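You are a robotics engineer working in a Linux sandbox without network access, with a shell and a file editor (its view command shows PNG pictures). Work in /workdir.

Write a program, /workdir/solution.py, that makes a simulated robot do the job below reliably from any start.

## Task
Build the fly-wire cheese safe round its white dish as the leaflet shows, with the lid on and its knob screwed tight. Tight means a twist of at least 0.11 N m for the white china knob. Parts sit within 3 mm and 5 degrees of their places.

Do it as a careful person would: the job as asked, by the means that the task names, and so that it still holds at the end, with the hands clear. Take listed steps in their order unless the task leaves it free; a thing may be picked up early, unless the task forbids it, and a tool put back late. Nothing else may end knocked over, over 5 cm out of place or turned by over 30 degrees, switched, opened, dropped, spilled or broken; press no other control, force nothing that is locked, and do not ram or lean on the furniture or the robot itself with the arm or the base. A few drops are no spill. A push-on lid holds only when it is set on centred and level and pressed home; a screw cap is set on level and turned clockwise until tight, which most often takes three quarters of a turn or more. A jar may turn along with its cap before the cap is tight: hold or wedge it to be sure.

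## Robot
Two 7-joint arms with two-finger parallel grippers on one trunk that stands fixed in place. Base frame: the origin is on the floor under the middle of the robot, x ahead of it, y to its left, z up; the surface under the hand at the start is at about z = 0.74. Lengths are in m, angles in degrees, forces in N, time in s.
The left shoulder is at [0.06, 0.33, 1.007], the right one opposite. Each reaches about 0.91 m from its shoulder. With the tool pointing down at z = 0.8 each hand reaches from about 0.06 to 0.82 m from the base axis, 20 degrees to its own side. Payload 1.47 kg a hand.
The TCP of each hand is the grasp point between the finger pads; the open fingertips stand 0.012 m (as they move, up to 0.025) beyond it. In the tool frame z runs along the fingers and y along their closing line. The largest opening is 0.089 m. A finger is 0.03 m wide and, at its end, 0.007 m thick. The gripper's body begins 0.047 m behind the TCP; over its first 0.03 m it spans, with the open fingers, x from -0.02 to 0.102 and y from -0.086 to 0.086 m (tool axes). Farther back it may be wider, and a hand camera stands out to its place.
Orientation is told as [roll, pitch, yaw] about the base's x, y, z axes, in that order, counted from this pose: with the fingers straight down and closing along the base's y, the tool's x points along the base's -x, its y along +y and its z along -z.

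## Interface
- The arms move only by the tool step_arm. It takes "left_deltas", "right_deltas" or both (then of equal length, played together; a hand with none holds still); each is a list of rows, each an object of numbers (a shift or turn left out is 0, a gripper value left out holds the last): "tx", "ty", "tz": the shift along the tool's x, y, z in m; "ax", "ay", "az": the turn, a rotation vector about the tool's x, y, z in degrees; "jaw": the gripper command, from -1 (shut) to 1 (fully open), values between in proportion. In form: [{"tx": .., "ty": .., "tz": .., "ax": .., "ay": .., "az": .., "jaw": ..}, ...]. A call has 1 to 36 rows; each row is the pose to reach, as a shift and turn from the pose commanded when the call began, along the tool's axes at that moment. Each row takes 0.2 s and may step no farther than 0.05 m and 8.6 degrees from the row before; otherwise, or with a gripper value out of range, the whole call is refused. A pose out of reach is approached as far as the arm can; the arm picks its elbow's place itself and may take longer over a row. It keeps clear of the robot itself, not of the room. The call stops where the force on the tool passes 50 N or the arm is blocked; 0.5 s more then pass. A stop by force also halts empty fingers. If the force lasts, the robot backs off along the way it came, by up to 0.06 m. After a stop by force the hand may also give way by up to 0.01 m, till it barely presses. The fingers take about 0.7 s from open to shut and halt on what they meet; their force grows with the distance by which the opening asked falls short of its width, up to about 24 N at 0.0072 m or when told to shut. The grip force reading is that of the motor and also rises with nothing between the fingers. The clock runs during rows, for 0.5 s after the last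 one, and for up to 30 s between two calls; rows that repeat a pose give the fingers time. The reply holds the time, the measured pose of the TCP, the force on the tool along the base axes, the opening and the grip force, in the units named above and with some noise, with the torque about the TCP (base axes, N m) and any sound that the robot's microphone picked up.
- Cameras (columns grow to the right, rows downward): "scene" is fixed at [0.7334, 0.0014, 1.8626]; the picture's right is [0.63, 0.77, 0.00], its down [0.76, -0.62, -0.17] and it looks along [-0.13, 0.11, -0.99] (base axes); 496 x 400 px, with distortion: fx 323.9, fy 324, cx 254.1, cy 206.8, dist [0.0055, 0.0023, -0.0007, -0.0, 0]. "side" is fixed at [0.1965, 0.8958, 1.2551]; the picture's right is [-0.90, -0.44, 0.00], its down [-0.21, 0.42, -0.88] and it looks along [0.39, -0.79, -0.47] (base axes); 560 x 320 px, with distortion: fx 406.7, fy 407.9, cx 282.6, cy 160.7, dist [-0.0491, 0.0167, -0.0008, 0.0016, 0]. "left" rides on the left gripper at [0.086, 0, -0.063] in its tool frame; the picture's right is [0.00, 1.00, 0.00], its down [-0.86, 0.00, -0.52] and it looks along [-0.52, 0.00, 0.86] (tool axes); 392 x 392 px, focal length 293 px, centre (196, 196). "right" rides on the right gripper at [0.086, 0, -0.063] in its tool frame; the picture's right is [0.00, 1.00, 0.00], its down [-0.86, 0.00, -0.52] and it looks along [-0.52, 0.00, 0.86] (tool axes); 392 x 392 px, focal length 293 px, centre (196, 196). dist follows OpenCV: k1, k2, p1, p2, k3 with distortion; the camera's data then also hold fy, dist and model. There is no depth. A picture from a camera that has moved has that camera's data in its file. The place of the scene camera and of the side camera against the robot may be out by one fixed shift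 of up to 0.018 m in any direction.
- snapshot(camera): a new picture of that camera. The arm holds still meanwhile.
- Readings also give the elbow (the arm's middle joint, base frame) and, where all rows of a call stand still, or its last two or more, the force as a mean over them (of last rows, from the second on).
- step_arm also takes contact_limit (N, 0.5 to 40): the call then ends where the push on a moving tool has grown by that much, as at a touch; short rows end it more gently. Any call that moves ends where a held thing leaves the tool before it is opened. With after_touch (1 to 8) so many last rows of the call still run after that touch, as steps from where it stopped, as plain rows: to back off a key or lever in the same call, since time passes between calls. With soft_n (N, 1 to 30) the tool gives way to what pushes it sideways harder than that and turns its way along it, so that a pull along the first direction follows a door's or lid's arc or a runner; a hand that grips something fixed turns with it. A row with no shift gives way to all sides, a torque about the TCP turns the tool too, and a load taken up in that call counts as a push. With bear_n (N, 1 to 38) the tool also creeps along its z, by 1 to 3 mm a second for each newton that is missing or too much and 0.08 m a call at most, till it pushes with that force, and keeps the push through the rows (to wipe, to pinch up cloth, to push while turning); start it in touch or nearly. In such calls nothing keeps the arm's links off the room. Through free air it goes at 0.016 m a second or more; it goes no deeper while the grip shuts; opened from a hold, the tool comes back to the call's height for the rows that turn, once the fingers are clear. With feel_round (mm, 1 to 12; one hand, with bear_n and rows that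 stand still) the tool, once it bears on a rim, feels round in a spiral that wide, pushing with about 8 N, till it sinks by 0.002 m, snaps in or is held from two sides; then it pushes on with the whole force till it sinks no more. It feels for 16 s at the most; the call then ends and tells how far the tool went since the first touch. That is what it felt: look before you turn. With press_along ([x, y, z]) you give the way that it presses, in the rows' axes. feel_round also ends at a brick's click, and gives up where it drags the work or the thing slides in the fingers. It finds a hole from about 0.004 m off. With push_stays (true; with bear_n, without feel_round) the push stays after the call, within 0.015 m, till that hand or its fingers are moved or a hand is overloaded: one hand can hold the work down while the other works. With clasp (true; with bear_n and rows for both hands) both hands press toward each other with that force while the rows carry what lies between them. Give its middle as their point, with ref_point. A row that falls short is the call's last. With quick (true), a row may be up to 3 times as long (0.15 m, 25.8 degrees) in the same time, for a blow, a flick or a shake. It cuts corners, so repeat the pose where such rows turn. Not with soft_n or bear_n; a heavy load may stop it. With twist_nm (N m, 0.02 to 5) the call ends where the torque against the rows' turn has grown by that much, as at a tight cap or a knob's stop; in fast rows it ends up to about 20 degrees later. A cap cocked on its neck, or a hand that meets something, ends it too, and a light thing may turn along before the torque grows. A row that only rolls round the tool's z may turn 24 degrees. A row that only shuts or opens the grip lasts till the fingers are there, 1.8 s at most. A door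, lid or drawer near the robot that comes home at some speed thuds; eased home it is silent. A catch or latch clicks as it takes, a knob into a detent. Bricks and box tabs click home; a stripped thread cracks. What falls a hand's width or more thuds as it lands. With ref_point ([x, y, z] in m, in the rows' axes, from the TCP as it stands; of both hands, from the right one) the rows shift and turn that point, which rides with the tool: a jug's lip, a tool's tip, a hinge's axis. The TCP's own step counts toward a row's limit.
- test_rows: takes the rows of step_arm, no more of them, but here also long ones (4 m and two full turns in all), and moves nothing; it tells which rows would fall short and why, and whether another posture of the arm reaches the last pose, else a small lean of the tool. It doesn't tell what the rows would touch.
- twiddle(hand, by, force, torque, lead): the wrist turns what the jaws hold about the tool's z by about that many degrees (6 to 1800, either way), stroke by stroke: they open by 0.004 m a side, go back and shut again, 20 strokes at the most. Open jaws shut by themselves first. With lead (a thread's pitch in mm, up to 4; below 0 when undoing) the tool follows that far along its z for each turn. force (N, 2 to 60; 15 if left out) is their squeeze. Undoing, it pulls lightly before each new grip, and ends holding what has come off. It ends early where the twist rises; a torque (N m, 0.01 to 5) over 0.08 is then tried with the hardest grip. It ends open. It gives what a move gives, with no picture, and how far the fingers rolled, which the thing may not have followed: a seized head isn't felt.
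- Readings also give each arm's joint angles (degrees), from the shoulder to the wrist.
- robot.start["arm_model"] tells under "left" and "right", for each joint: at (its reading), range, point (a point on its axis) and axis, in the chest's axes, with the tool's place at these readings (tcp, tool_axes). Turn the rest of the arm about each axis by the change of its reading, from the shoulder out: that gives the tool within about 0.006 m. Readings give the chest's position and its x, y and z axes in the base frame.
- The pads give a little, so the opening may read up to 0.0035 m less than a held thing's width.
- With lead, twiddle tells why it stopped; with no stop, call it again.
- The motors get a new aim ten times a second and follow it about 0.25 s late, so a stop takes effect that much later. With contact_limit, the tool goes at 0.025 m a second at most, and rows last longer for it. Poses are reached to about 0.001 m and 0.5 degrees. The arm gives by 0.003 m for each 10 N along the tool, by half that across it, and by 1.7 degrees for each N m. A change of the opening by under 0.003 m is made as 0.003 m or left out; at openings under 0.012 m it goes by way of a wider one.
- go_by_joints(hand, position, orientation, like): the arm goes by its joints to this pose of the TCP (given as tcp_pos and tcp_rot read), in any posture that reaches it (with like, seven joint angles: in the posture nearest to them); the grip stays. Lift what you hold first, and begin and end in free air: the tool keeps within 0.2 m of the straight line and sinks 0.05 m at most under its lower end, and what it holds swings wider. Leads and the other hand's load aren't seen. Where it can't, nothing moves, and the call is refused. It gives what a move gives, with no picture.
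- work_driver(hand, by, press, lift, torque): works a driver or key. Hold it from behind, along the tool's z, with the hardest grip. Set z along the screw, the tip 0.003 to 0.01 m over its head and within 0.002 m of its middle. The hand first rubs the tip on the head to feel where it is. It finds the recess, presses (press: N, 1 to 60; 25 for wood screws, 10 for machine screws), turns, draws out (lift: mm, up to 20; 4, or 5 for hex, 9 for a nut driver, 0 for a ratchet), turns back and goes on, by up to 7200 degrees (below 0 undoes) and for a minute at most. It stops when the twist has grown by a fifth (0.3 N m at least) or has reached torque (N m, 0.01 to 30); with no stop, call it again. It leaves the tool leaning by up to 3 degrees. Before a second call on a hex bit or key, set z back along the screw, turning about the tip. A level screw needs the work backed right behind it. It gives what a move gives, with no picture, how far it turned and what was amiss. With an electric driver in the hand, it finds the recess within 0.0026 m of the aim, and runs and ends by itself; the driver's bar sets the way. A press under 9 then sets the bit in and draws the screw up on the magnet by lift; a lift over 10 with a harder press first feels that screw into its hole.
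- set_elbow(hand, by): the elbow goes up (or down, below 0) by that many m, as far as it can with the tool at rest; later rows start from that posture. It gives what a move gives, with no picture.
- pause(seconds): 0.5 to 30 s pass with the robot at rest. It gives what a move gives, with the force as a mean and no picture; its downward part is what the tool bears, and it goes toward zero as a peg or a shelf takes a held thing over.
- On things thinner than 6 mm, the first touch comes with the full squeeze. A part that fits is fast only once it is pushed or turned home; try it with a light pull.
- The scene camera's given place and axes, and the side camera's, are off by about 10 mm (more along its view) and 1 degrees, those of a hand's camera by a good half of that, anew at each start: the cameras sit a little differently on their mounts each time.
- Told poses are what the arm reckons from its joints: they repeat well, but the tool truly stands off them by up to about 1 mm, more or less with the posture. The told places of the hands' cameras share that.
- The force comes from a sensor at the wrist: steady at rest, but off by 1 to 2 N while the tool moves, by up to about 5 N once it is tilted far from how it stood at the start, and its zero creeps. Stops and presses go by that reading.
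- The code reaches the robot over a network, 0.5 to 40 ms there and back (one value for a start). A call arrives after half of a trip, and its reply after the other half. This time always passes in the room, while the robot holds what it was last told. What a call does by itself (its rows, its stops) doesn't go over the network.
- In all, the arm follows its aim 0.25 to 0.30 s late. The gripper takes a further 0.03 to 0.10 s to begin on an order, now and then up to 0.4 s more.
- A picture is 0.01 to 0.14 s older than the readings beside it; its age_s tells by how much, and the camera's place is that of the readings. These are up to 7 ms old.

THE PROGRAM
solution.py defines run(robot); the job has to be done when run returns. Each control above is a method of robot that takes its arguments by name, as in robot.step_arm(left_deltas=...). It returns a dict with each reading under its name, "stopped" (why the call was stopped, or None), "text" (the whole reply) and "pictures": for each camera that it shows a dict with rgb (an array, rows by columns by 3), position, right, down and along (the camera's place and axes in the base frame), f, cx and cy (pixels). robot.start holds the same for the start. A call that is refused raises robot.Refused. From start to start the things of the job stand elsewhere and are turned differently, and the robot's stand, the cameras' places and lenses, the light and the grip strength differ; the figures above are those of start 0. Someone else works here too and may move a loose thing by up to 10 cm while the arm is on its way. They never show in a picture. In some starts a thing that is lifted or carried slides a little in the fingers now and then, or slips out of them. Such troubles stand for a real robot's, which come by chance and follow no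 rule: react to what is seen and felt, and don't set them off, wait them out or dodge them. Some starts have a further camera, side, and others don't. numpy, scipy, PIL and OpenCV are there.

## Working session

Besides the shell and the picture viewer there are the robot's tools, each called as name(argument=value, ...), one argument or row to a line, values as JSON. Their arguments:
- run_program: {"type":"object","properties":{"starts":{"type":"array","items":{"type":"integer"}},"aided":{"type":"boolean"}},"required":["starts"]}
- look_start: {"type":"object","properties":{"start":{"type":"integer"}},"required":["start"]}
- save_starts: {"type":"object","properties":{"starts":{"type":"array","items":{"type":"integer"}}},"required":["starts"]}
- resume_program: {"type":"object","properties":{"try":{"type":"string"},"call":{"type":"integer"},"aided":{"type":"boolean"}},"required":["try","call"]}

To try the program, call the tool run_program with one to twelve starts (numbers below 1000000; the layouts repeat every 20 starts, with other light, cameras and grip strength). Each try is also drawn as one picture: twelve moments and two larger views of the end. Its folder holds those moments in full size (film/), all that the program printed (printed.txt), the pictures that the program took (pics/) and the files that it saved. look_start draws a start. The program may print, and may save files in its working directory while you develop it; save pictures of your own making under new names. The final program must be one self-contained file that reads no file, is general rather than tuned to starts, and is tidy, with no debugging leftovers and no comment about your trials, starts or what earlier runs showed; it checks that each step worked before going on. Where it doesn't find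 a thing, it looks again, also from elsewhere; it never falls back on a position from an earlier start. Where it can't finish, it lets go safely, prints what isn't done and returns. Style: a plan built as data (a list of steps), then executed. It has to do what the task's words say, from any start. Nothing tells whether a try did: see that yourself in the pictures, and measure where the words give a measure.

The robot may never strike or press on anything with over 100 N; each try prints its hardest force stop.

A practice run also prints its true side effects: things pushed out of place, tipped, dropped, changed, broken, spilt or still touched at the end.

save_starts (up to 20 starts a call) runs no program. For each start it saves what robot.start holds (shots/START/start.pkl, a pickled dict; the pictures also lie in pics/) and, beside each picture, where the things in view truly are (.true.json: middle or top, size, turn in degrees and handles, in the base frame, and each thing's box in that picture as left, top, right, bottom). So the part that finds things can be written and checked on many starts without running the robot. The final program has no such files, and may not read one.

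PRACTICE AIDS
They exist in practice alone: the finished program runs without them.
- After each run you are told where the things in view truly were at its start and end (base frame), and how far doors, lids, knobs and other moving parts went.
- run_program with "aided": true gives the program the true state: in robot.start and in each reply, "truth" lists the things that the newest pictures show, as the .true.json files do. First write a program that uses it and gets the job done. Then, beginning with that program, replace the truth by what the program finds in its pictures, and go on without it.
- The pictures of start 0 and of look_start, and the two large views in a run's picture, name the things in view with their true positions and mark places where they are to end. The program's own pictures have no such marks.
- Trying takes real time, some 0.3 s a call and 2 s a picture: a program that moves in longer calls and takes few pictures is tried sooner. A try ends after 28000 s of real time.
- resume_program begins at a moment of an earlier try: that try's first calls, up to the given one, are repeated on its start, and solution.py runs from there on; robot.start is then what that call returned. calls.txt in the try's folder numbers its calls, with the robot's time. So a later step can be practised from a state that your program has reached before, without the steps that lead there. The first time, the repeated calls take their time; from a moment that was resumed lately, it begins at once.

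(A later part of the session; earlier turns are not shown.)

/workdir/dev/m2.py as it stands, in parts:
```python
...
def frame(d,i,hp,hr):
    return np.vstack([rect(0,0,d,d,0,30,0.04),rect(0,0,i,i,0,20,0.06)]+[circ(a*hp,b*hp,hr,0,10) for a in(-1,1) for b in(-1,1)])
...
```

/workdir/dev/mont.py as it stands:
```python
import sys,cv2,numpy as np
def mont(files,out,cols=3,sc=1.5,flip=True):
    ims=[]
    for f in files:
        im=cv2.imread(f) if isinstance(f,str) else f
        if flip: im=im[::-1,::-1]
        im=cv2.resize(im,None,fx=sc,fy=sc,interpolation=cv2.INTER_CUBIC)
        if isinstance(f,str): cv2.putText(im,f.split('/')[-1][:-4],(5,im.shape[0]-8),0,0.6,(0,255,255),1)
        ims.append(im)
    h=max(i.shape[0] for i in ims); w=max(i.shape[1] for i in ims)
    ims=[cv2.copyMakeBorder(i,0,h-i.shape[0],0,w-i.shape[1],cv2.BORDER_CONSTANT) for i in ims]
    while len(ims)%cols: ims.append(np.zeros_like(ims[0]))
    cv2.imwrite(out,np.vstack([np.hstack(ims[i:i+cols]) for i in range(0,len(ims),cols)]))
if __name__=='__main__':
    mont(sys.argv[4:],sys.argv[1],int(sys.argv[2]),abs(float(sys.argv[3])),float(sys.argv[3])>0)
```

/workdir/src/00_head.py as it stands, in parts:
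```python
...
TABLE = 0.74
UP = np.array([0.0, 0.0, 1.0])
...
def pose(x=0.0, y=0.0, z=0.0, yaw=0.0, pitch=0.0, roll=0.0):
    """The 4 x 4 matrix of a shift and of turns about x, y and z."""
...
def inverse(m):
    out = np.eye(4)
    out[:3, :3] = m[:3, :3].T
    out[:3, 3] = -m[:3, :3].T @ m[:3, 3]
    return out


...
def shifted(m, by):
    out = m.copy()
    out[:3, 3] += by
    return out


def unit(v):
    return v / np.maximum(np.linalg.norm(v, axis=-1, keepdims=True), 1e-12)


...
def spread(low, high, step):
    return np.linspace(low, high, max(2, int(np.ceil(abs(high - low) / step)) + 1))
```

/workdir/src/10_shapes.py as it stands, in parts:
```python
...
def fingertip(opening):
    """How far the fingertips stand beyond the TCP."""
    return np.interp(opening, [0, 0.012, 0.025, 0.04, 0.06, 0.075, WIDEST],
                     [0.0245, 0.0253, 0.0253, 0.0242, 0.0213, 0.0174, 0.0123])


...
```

View /workdir/pics/a.png

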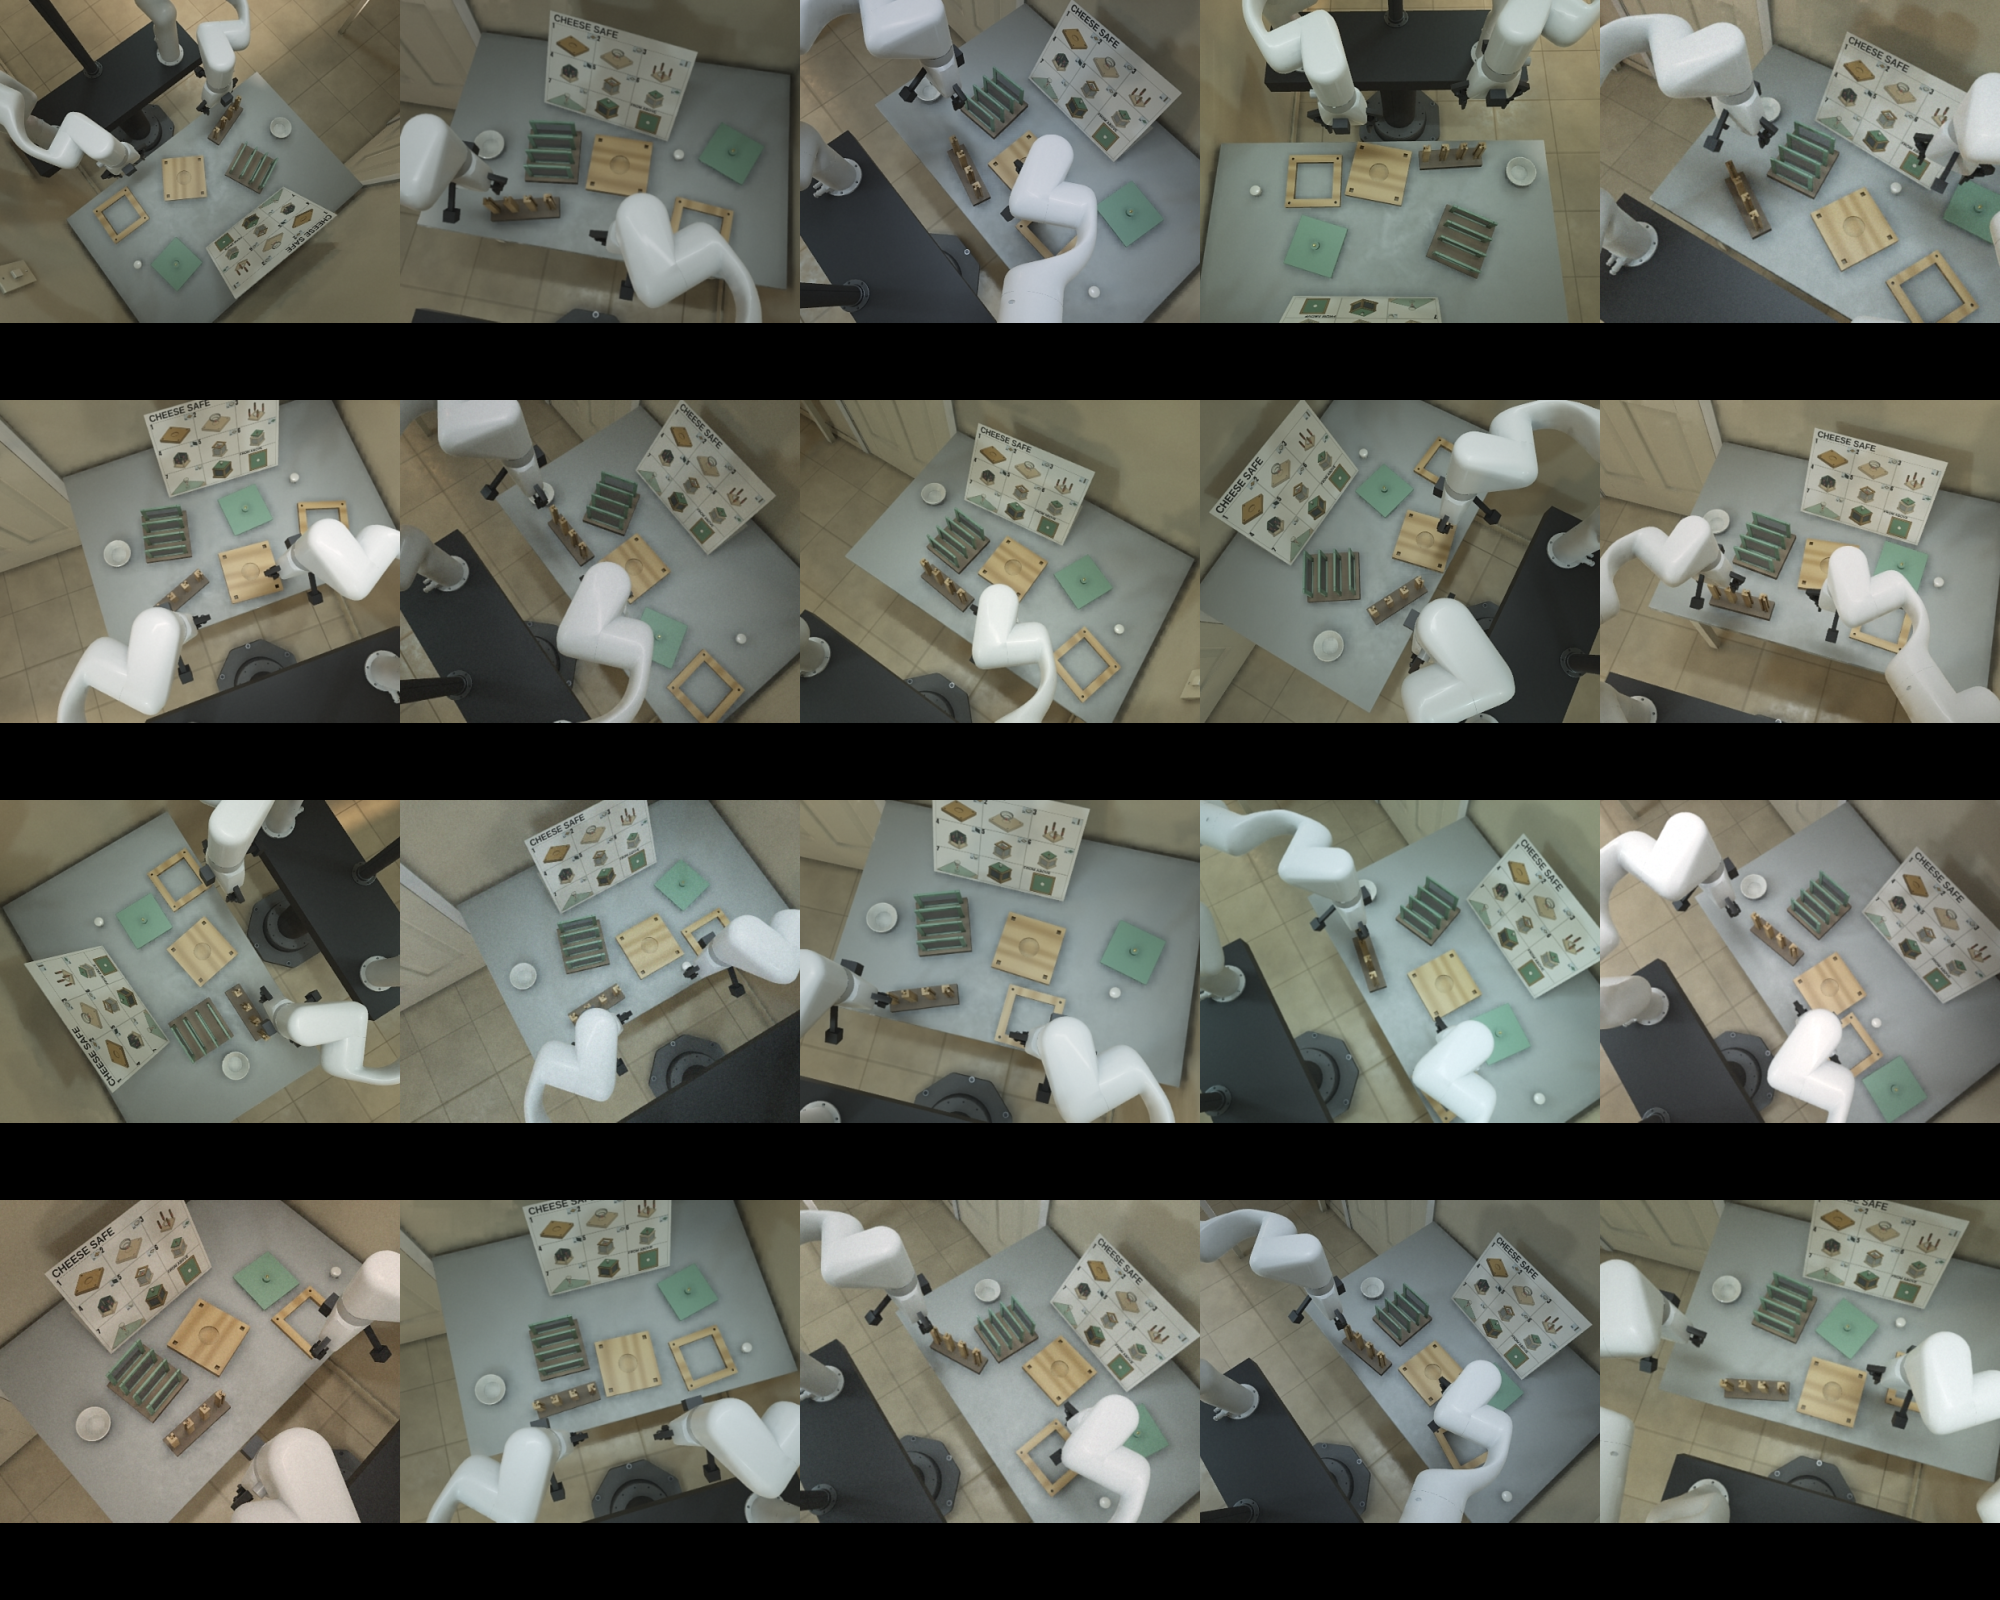

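```bash
cd /workdir; cat > src/40_geometry.py <<'E'
# --------------------------------------------------------------------------- reach and clearance

SHOULDERS = {"left": np.array([0.06, 0.33, 1.007]), "right": np.array([0.06, -0.33, 1.007])}
SENSES = {"left": np.array([-1, 1, -1, 1, -1, 1, -1]), "right": np.ones(7)}
LINKS = [(0, 0, 0), (0, 0, 0.293), (0.0525, 0, 0), (-0.0775, 0, 0.3425), (0, 0, 0), (-0.076, 0, 0.097), (0, 0, 0.15)]
DOWN = np.diag([-1.0, 1.0, -1.0, 1.0])
MOUNT = pose(0.086, 0, -0.063, 90, 0, -31.15)


def turns(axis, angles):
    """The 4 x 4 matrices of turns about one axis."""
    cos, sin = np.cos(np.radians(angles)), np.sin(np.radians(angles))
    i, j = (axis + 1) % 3, (axis + 2) % 3
    out = np.tile(np.eye(4), (len(cos), 1, 1))
    out[:, i, i] = out[:, j, j] = cos
    out[:, j, i], out[:, i, j] = sin, -sin
    return out


def link_frames(side, joints):
    """The frame at the end of each link for rows of joint angles; the last one is the tool's."""
    frames = [pose(*SHOULDERS[side])]
    for i, angles in enumerate((np.atleast_2d(joints) * SENSES[side]).T):
        frames.append(frames[-1] @ turns(2 - i % 2, angles) @ pose(*LINKS[i]))
    return frames[1:-1] + [frames[-1] @ pose(yaw=180)]


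def solve(side, tools):
    """Elbow-up joint angles for poses of the tool, and the reach to spare (below 0: out of reach)."""
    tools = np.reshape(tools, (-1, 4, 4))
    along = tools[:, :3, 2]
    flange = tools[:, :3, 3] - (LINKS[5][2] + LINKS[6][2]) * along - SHOULDERS[side]
    upper, fore = np.hypot(LINKS[2][0], LINKS[1][2]), np.hypot(LINKS[3][0], LINKS[3][2])
    forearm = unit(flange * (1, 1, 0))
    for _ in range(14):
        wrist = flange + LINKS[5][0] * unit(forearm - (forearm * along).sum(1, keepdims=True) * along)
        span = np.linalg.norm(wrist, axis=1)
        heading, slope = np.arctan2(wrist[:, 1], wrist[:, 0]), np.arccos(wrist[:, 2] / span)
        bends = [np.arccos(np.clip((a * a + span * span - b * b) / (2 * a * span), -1, 1))
                 for a, b in ((upper, fore), (fore, upper))]
        lift = slope - bends[0] - np.arctan2(LINKS[2][0], LINKS[1][2])
        dip = slope + bends[1] - np.arctan2(LINKS[3][0], LINKS[3][2])
        before, forearm = forearm, np.c_[np.sin(dip) * np.cos(heading), np.sin(dip) * np.sin(heading), np.cos(dip)]
    joints = np.degrees(np.c_[heading, lift, 0 * lift, dip - lift, np.zeros((len(tools), 3))])
    rest = (turns(2, joints[:, 0]) @ turns(1, np.degrees(dip))).transpose(0, 2, 1) @ tools
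    joints[:, 4:] = np.degrees(np.c_[np.arctan2(rest[:, 1, 2], rest[:, 0, 2]), np.arccos(np.clip(rest[:, 2, 2], -1, 1)),
                                     np.arctan2(-rest[:, 2, 1], rest[:, 2, 0])])
    within = ((np.abs(joints) < (100, 100, 1, 165, 100, 150, 160)).all(1) & (joints[:, 5] > 20)
              & (np.linalg.norm(forearm - before, axis=1) < 0.01))
    return joints * SENSES[side], np.where(within, upper + fore - span, -1.0)


def strain(joints, spare):
    """A cost for postures near the arm's limits."""
    limits = np.maximum(np.abs(joints) - (70, 70, 0, 140, 30, 120, 130), 0).sum(1) + np.maximum(40 - joints[:, 5], 0)
    return limits / 40 + np.maximum(0.03 - spare, 0) / 0.02


def hand_balls(opening):
    """Balls (x, y, z, radius) that fill the hand and its camera, in the tool's frame."""
    tip, half = fingertip(opening), opening / 2
    balls = [(0, 0, -0.09, 0.04), (0, 0, -0.13, 0.045), (0, 0, -0.18, 0.05), (0, 0, -0.235, 0.055),
             (0.088, 0, -0.08, 0.028), (0.085, 0, -0.12, 0.018), (0.06, 0, -0.145, 0.02)]
    for sign in (-1, 1):
        balls += [(x, sign * (half + 0.0035), tip - z, 0.0035) for x in (-0.0125, 0, 0.0125) for z in (0.0035, 0.013, 0.026)]
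        balls += [(x, sign * (half + 0.008), tip - z, 0.008) for x in (-0.008, 0.008) for z in (0.026, 0.04)]
        balls += [(0, sign * (half + 0.018), tip - 0.058, 0.018), (0, sign * (half / 2 + 0.035), -0.068, 0.025)]
    return np.array(balls)


def part_balls(shape):
    """Small balls along the edges of a shape's blocks."""
    points = []
    for middle, half in shape.blocks:
        grid = np.array(list(product(*[spread(-h, h, 0.012) for h in half])))
        points.append(middle + grid[np.isclose(np.abs(grid), half).sum(1) >= 2])
    return np.c_[np.concatenate(points), np.zeros(sum(map(len, points)))]


def arm_balls(side, joints, riders):
    """The middles and radii of balls that fill the arm, and of `riders` on its tool, for rows of joint angles."""
    frames = link_frames(side, joints)
    shoulder, elbow, wrist, flange = (frames[i][:, :3, 3] for i in (0, 2, 3, 5))
    links = [a + (b - a) * t for a, b in ((shoulder, elbow), (elbow, wrist)) for t in (0.35, 0.7, 1.0)] + [flange]
    riding = riders[:, :3] @ frames[6][:, :3, :3].transpose(0, 2, 1) + frames[6][:, None, :3, 3]
    return np.concatenate([np.stack(links, 1), riding], 1), np.r_[[0.085] * 6, 0.05, riders[:, 3]]


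class Obstacles:
    """The blocks of (shape, pose) pairs."""

    def __init__(self, things):
        blocks = [(inverse(place @ pose(*middle)), half) for shape, place in things for middle, half in shape.blocks]
        self.backs = np.array([back[:3] for back, _ in blocks], np.float32).reshape(-1, 3, 4)
        self.halves = np.array([half for _, half in blocks], np.float32).reshape(-1, 3)

    def gaps(self, middles, radii):
        """The least gap to any block for each row of balls."""
        points = middles.astype(np.float32)
        least = np.full(points.shape[:2], 1.0, np.float32)
        for back, half in zip(self.backs, self.halves):
            over = np.abs(points @ back[:, :3].T + back[:, 3]) - half
            outside = np.maximum(over, 0)
            least = np.minimum(least, np.sqrt(np.einsum("ijk,ijk->ij", outside, outside)) + np.minimum(over.max(2), 0))
        return (least - radii).min(1)


def between(a, b, shares):
    """Poses on the straight way from a to b."""
    turn = Rotation.from_matrix(a[:3, :3].T @ b[:3, :3]).as_rotvec()
    out = np.tile(np.eye(4), (len(shares), 1, 1))
    out[:, :3, :3] = a[:3, :3] @ Rotation.from_rotvec(np.outer(shares, turn)).as_matrix()
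    out[:, :3, 3] = a[:3, 3] + np.outer(shares, b[:3, 3] - a[:3, 3])
    return out


def raised(side, tool, by):
    """The tool's pose lifted, and drawn toward the shoulder as far as its reach asks."""
    inward = unit((SHOULDERS[side] - tool[:3, 3]) * (1, 1, 0))
    tries = np.array([shifted(tool, by * UP + step * inward) for step in np.arange(0, 0.2, 0.005)])
    return tries[np.argmax(solve(side, tries)[1] > 0.008)]


def view_pose(mount, target, distance, heading, slant):
    """The tool's pose for a look at a point, from the side of `heading`, `slant` off the vertical."""
    return pose(*target, heading, slant) @ pose(0, 0, distance, -90, 0, 180) @ inverse(mount)


E
cat > /tmp/f4.py <<'E'
import sys; sys.path.insert(0,'/workdir/dev')
from lib import *
import explib
rng=np.random.default_rng(0)
for side in('left','right'):
    T=np.array([pose(rng.uniform(.3,.8),rng.uniform(-.4,.4),rng.uniform(.78,1.2),rng.uniform(0,360),rng.uniform(-40,40),rng.uniform(-30,30))@DOWN for _ in range(2000)])
    t=time.time(); q,m=solve(side,T); dt=time.time()-t; ok=m>0
    print(side,ok.mean(),dt,np.abs(link_frames(side,q[ok])[6]-T[ok]).max())
    s=1 if side=='left' else -1
    for v in(((0.6,0.28*s,TABLE),0.55,0,-5),((0.55,0.05*s,TABLE),0.55,-90*s,0),((0.55,0.27*s,TABLE),0.55,90*s,0)):
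        t=view_pose(MOUNT,*v); q,m=solve(side,t); f=link_frames(side,q); print(t[:3,3],q,m,f[2][0,:3,3],f[3][0,:3,3],(t@MOUNT)[:3,2:].T)
print(view_pose(MOUNT,(0,0,0),.2,0,31.15)@DOWN)
for q in([0,-60,0,110,0,70,-90],[0,-50,0,120,0,60,-90],[0,-70,0,120,0,60,0]):
    f=link_frames('right',q); print([x[0,:3,3] for x in(f[2],f[3],f[6])],f[6][0,:3,2])
E
python3 /tmp/f4.py
```

```text
left 0.472 0.005217790603637695 0.0006586281711368214
[0.5198 0.28   1.1863] [[  8.0895 -27.9778   0.     122.3288  -6.2266  49.9385  10.5639]] [0.2273] [-0.0302  0.3428  1.2904] [0.3138 0.2939 1.3417] [[ 0.0872 -0.     -0.9962]
 [ 0.5521  0.28    1.2879]]
[0.55   0.091  1.1916] [[ 13.0082   7.7452  -0.      77.8448  30.3077  87.1177 -76.5772]] [0.0726] [0.1492 0.3094 1.2903] [0.4761 0.2339 1.3939] [[-0.    0.   -1.  ]
 [ 0.55  0.05  1.29]]
[0.55   0.229  1.1916] [[ 26.7141  20.0103  -0.      57.4525 -30.4841 114.3788 106.8   ]] [0.0291] [0.1936 0.2628 1.2643] [0.4772 0.12   1.4143] [[ 0.   -0.   -1.  ]
 [ 0.55  0.27  1.29]]
right 0.4715 0.0049479007720947266 0.00039538158686525104
[ 0.5198 -0.28    1.1863] [[  8.0895 -27.9778  -0.     122.3288  -6.2266  49.9385  10.5639]] [0.2273] [-0.0302 -0.3428  1.2904] [ 0.3138 -0.2939  1.3417] [[ 0.0872 -0.     -0.9962]
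 [ 0.5521 -0.28    1.2879]]
[ 0.55   -0.091   1.1916] [[ 13.0082   7.7452   0.      77.8448  30.3077  87.1177 -76.5772]] [0.0726] [ 0.1492 -0.3094  1.2903] [ 0.4761 -0.2339  1.3939] [[ 0.   -0.   -1.  ]
 [ 0.55 -0.05  1.29]]
[ 0.55   -0.229   1.1916] [[ 26.7141  20.0103   0.      57.4525 -30.4841 114.3788 106.8   ]] [0.0291] [ 0.1936 -0.2628  1.2643] [ 0.4772 -0.12    1.4143] [[-0.    0.   -1.  ]
 [ 0.55 -0.27  1.29]]
[[-1.     -0.      0.      0.0175]
 [ 0.     -1.     -0.      0.    ]
 [ 0.     -0.      1.      0.1082]
 [ 0.      0.      0.      1.    ]]
[array([-0.1675, -0.33  ,  1.199 ]), array([ 0.0451, -0.33  ,  1.4785]), array([ 0.297 , -0.33  ,  1.4208])] [ 0.866  0.    -0.5  ]
[array([-0.1307, -0.33  ,  1.2356]), array([ 0.1646, -0.33  ,  1.4255]), array([ 0.4027, -0.33  ,  1.325 ])] [ 0.766   0.     -0.6428]
[array([-0.1974, -0.33  ,  1.1565]), array([ 0.0152, -0.33  ,  1.4361]), array([ 0.2733, -0.33  ,  1.423 ])] [ 0.9397  0.     -0.342 ]
```

```bash
cd /workdir; ls; ls src dev runs; cat src/00_head.py src/10_shapes.py
```

```text
dev
ov.py
pics
runs
shots
solution.py
src
start0
dev:
c1.py
cal3.pkl
expA.py
expB.py
expC.py
expD.py
expE.py
expF.py
expG.py
exphead.py
explib.py
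lib.py
m1.py
m2.py
m3.py
m3.txt
m4.py
m5.py
m6.py
meas.py
mont.py
mount3.pkl
plotlay.py
pr.sh
t_kin.py

runs:
002_start4
003_start0
004_start3
005_start3
006_start3
007_start7
008_start3
009_start3
010_start3
011_start3
012_start3
013_start3

src:
00_head.py
10_shapes.py
20_vision.py
40_geometry.py
"""Builds the fly-wire cheese safe: dish, four posts, four panels, top frame, lid and knob.

Things are found by their colours and then measured by fitting their edges to the pictures of the
hand cameras. Grips and ways are chosen for reach and clearance. Lengths are in m, angles in degrees.
"""
from itertools import product

import cv2
import numpy as np
from scipy.spatial.transform import Rotation

TABLE = 0.74
UP = np.array([0.0, 0.0, 1.0])


class Trouble(Exception):
    """A step has not worked."""


# ---------------------------------------------------------------------------------------- poses

def pose(x=0.0, y=0.0, z=0.0, yaw=0.0, pitch=0.0, roll=0.0):
    """The 4 x 4 matrix of a shift and of turns about x, y and z."""
    (cy, cp, cr), (sy, sp, sr) = (f(np.radians([yaw, pitch, roll])) for f in (np.cos, np.sin))
    return np.array([[cy * cp, cy * sp * sr - sy * cr, cy * sp * cr + sy * sr, x],
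                     [sy * cp, sy * sp * sr + cy * cr, sy * sp * cr - cy * sr, y],
                     [-sp, cp * sr, cp * cr, z],
                     [0.0, 0.0, 0.0, 1.0]])


def inverse(m):
    out = np.eye(4)
    out[:3, :3] = m[:3, :3].T
    out[:3, 3] = -m[:3, :3].T @ m[:3, 3]
    return out


def carry(m, points):
    return np.asarray(points) @ m[:3, :3].T + m[:3, 3]


def shifted(m, by):
    out = m.copy()
    out[:3, 3] += by
    return out


def unit(v):
    return v / np.maximum(np.linalg.norm(v, axis=-1, keepdims=True), 1e-12)


def yaw_of(m):
    return np.degrees(np.arctan2(m[1, 0], m[0, 0]))


def lean_of(m):
    return np.degrees(np.arccos(np.clip(m[2, 2], -1, 1)))


def apart(a, b):
    """The distance and the angle between two poses."""
    cosine = (np.trace(a[:3, :3].T @ b[:3, :3]) - 1) / 2
    return np.linalg.norm(a[:3, 3] - b[:3, 3]), np.degrees(np.arccos(np.clip(cosine, -1, 1)))


def spread(low, high, step):
    return np.linspace(low, high, max(2, int(np.ceil(abs(high - low) / step)) + 1))


# --------------------------------------------------------------------------------------- shapes

def rectangle(hx, hy, x=0.0, y=0.0):
    return [(x + hx, y + hy), (x - hx, y + hy), (x - hx, y - hy), (x + hx, y - hy)]


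def circle(radius, sides, x=0.0, y=0.0):
    radius /= np.cos(np.pi / sides)
    return [(x + radius * np.cos(a), y + radius * np.sin(a)) for a in np.arange(sides) * 2 * np.pi / sides]


class Shape:
    """What a camera sees of a thing (edges and round flanks) and the blocks that it fills."""

    def __init__(self, spacing=0.004, rounding=0.0004):
        self.spacing, self.rounding = spacing, rounding
        self.edges = np.zeros((0, 4, 3))
        self.flanks = np.zeros((0, 4))
        self.blocks = np.zeros((0, 2, 3))

    def edge(self, a, b, face, other):
        """An edge between two faces, each given as its normal times its width."""
        a, b = np.array(a, float), np.array(b, float)
        length = np.linalg.norm(b - a)
        count = max(1, int(round((length - 0.002) / self.spacing)))
        rows = [[a + (b - a) * (0.5 + ((i + 0.5) / count - 0.5) * (1 - 0.002 / length)), unit(b - a), face, other]
                for i in range(count)]
        self.edges = np.concatenate([self.edges, rows])
        return self

    def prism(self, outline, low, high, parts="top", brim=0.02):
        """Edges of an upright prism; a clockwise outline makes a hole."""
        corners = np.c_[outline, np.zeros(len(outline))]
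        sides = np.roll(corners, -1, 0) - corners
        normals = unit(np.cross(sides, UP))
        for i, (corner, side, normal) in enumerate(zip(corners, sides, normals)):
            if "top" in parts:
                self.edge(corner + high * UP, corner + side + high * UP, brim * UP, normal * (high - low))
            if "foot" in parts:
                self.edge(corner + low * UP, corner + side + low * UP, -brim * UP, normal * (high - low))
            if "sides" in parts and np.cross(sides[i - 1], side)[2] > 0:
                self.edge(corner + low * UP, corner + high * UP, normal * np.linalg.norm(side),
                          normals[i - 1] * np.linalg.norm(sides[i - 1]))
        return self

    def flank(self, profile):
        """A surface of revolution from (radius, height) points, foot first."""
        rows = []
        for (r0, z0), (r1, z1) in zip(profile, profile[1:]):
            count = max(1, int(np.hypot(r1 - r0, z1 - z0) / 0.0015))
            rows += [[r0 + (r1 - r0) * t, z0 + (z1 - z0) * t, *unit(np.array([z1 - z0, r0 - r1]))]
                     for t in (np.arange(count) + 0.5) / count]
        self.flanks = np.concatenate([self.flanks, rows])
        return self

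    def block(self, hx, hy, low, high, x=0.0, y=0.0):
        self.blocks = np.concatenate([self.blocks, [[[x, y, (low + high) / 2], [hx, hy, (high - low) / 2]]]])
        return self

    def outline(self, eye, focal):
        """Points and directions of the lines that show to an eye given in the shape's frame."""
        point, along, face, other = self.edges.transpose(1, 0, 2)
        view = unit(eye - point)
        slant = np.linalg.norm(np.cross(along, view), axis=1)
        scale = focal / np.linalg.norm(eye - point, axis=1) / np.maximum(slant, 0.05)
        widths = np.array([(face * view).sum(1), (other * view).sum(1)]) * scale
        shown = (widths > 2.5).any(0) & ~((widths > 0.5) & (widths < 2.5)).any(0) & (slant > 0.15)
        corner = unit(face) + unit(other)
        across = unit(np.cross(along, view))
        across *= np.sign((across * corner).sum(1, keepdims=True))
        bulge = np.where((widths > 0).all(0)[:, None], unit(corner), across)
        points, ways = [(point + self.rounding * (bulge - corner))[shown]], [along[shown]]
        radius, height, out, up = self.flanks.T
        cosine = (radius - up * (eye[2] - height) / np.maximum(out, 1e-6)) / max(np.hypot(*eye[:2]), 1e-6)
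        for sign in (-1, 1):
            angle = np.arctan2(eye[1], eye[0]) + sign * np.arccos(np.clip(cosine, -1, 1))
            point = np.c_[radius * np.cos(angle), radius * np.sin(angle), height]
            normal = np.c_[out * np.cos(angle), out * np.sin(angle), up]
            points.append(point[np.abs(cosine) < 1])
            ways.append(unit(np.cross(normal, eye - point))[np.abs(cosine) < 1])
        return np.concatenate(points), np.concatenate(ways)


BASE_TOP, RECESS_DEPTH, RECESS_RADIUS, PITCH = 0.022, 0.005, 0.0305, 0.072
POST_LENGTH, TENON, PEG = 0.104, 0.016, 0.011
PANEL_HALF, PANEL_HEIGHT = 0.0665, 0.104
FRAME_TOP, PLUG, PLATE_TOP, BOSS_TOP, STUD_TOP = 0.014, 0.007, 0.015, 0.027, 0.039
DISH_RADIUS, DISH_TOP, KNOB_RADIUS, KNOB_TOP = 0.047, 0.029, 0.016, 0.029
CORNERS = [(-PITCH, -PITCH), (PITCH, -PITCH), (PITCH, PITCH), (-PITCH, PITCH)]
POST_SLOTS = [pose(x, 0, 0.022) for x in (-0.081, -0.027, 0.027, 0.081)]
PANEL_SLOTS = [pose(0, y, 0.006) for y in (-0.069, -0.023, 0.023, 0.069)]


def make_shapes():
    base = Shape().prism(rectangle(0.09, 0.09), 0, BASE_TOP).block(0.09, 0.09, 0, BASE_TOP)
    base.prism(circle(RECESS_RADIUS, 32)[::-1], BASE_TOP - RECESS_DEPTH, BASE_TOP)
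    frame = Shape().prism(rectangle(0.085, 0.085), 0, FRAME_TOP).prism(rectangle(0.06, 0.06)[::-1], 0, FRAME_TOP)
    for x, y in CORNERS:
        base.spacing = 0.002
        base.prism(rectangle(0.0062, 0.0062, x, y)[::-1], 0, BASE_TOP)
        frame.prism(circle(0.0038, 8, x, y)[::-1], 0, FRAME_TOP)
    for side in (-0.0725, 0.0725):
        frame.block(0.085, 0.0125, 0, FRAME_TOP, y=side).block(0.0125, 0.085, 0, FRAME_TOP, x=side)

    half, groove, floor = 0.01, 0.0036, 0.005
    section = [(-half, -half), (half, -half), (half, -groove), (floor, -groove), (floor, groove), (half, groove),
               (half, half), (groove, half), (groove, floor), (-groove, floor), (-groove, half), (-half, half)]
    post = Shape(0.0015, 0.0002).prism(section, 0, POST_LENGTH, "top foot")
    post.spacing = 0.006
    post.prism(section, 0, POST_LENGTH, "sides").block(half, half, 0, POST_LENGTH)
    post.flank([(0.0035, POST_LENGTH + 0.001), (0.0035, POST_LENGTH + 0.007), (0.002, POST_LENGTH + PEG)])
    post.block(0.003, 0.003, POST_LENGTH, POST_LENGTH + PEG).block(0.0058, 0.0058, -TENON, 0)

    bar, thick = 0.014, 0.003
    panel = Shape(0.004, 0.0008).prism(rectangle(PANEL_HALF, thick), 0, PANEL_HEIGHT, "top foot sides", 2 * thick)
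    for sign in (-1, 1):
        x, z = sign * (PANEL_HALF - bar), PANEL_HEIGHT / 2 + sign * (PANEL_HEIGHT / 2 - bar)
        panel.block(bar / 2, thick, 0, PANEL_HEIGHT, x=x + sign * bar / 2)
        panel.block(PANEL_HALF, thick, *sorted([z, z + sign * bar]))
        panel.spacing = 0.001
        panel.edge((sign * PANEL_HALF, -thick, PANEL_HEIGHT), (sign * PANEL_HALF, thick, PANEL_HEIGHT),
                   0.1 * UP, (sign * 0.1, 0, 0))

    lid = Shape(0.004, 0.0015).prism(rectangle(0.075, 0.075), PLUG, PLATE_TOP, "top foot")
    lid.flank([(0.012, PLATE_TOP + 0.001), (0.012, BOSS_TOP - 0.001)])
    lid.flank([(0.003, BOSS_TOP + 0.001), (0.003, STUD_TOP - 0.002)])
    lid.block(0.075, 0.075, PLUG, PLATE_TOP).block(0.059, 0.059, 0, PLUG)
    lid.block(0.009, 0.009, PLATE_TOP, BOSS_TOP).block(0.002, 0.002, BOSS_TOP, STUD_TOP)

    dish = Shape(0.004, 0.0004).prism(circle(DISH_RADIUS, 48), 0.018, DISH_TOP, brim=0.003)
    dish.prism(circle(DISH_RADIUS - 0.003, 48)[::-1], 0.008, DISH_TOP, brim=0.003)
    dish.block(0.021, 0.021, 0, 0.008).block(0.033, 0.033, 0.008, DISH_TOP - 0.002)

    knob = Shape(0.002, 0.0008).prism(circle(KNOB_RADIUS, 32), 0.0145, 0.023, "foot")
    knob.flank([(0.011, 0.001), (0.011, 0.012)]).flank([(KNOB_RADIUS, 0.0155), (KNOB_RADIUS, 0.023)])
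    knob.flank([(KNOB_RADIUS * np.cos(a) ** 0.6, 0.023 + 0.006 * np.sin(a) ** 0.9) for a in np.linspace(0, 1.5, 40)])
    knob.block(0.008, 0.008, 0, 0.0145).block(0.0115, 0.0115, 0.0145, 0.027)

    post_rack = Shape(0.005).prism(rectangle(0.1, 0.03), 0, 0.022).block(0.1, 0.03, 0, 0.022)
    panel_rack = Shape(0.005).prism(rectangle(0.08, 0.085), 0, 0.02).block(0.08, 0.085, 0, 0.02)
    return dict(base=base, frame=frame, post=post, panel=panel, lid=lid, dish=dish, knob=knob,
                post_rack=post_rack, panel_rack=panel_rack)


SHAPES = make_shapes()
WIDEST = 0.0887


def fingertip(opening):
    """How far the fingertips stand beyond the TCP."""
    return np.interp(opening, [0, 0.012, 0.025, 0.04, 0.06, 0.075, WIDEST],
                     [0.0245, 0.0253, 0.0253, 0.0242, 0.0213, 0.0174, 0.0123])


def finger_shape(opening, dims=(0.014, 0.001, 0.0, 0.016, 0.007, 0.0)):
    """The two fingers, in the tool's frame."""
    pad, short, gap, plate, thick, longer = dims
    shape, tip = Shape(0.0015, 0), fingertip(opening) + longer
    for sign in (-1, 1):
        inner, outer, inward = sign * (opening / 2 + gap), sign * (opening / 2 + thick), (0, -sign * 0.03, 0)
        shape.edge((-pad, inner, tip - 0.036), (-pad, inner, tip - 0.005), inward, (-0.03, 0, 0))
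        shape.edge((-0.01, inner, tip - short), (0.01, inner, tip - short), inward, 0.03 * UP)
        shape.edge((plate, outer, tip - 0.016), (plate, outer, tip - 0.004), (0.03, 0, 0), (0, sign * 0.03, 0))
        shape.block(0.0165, 0.0042, tip - 0.046, tip + 0.001, y=sign * (opening / 2 + 0.0034))
        shape.block(0.012, 0.004, tip - 0.05, tip - 0.004, y=sign * (opening / 2 + 0.01))
        shape.block(0.02, 0.014, tip - 0.065, tip - 0.042, y=sign * (opening / 2 + 0.016))
    return shape
```

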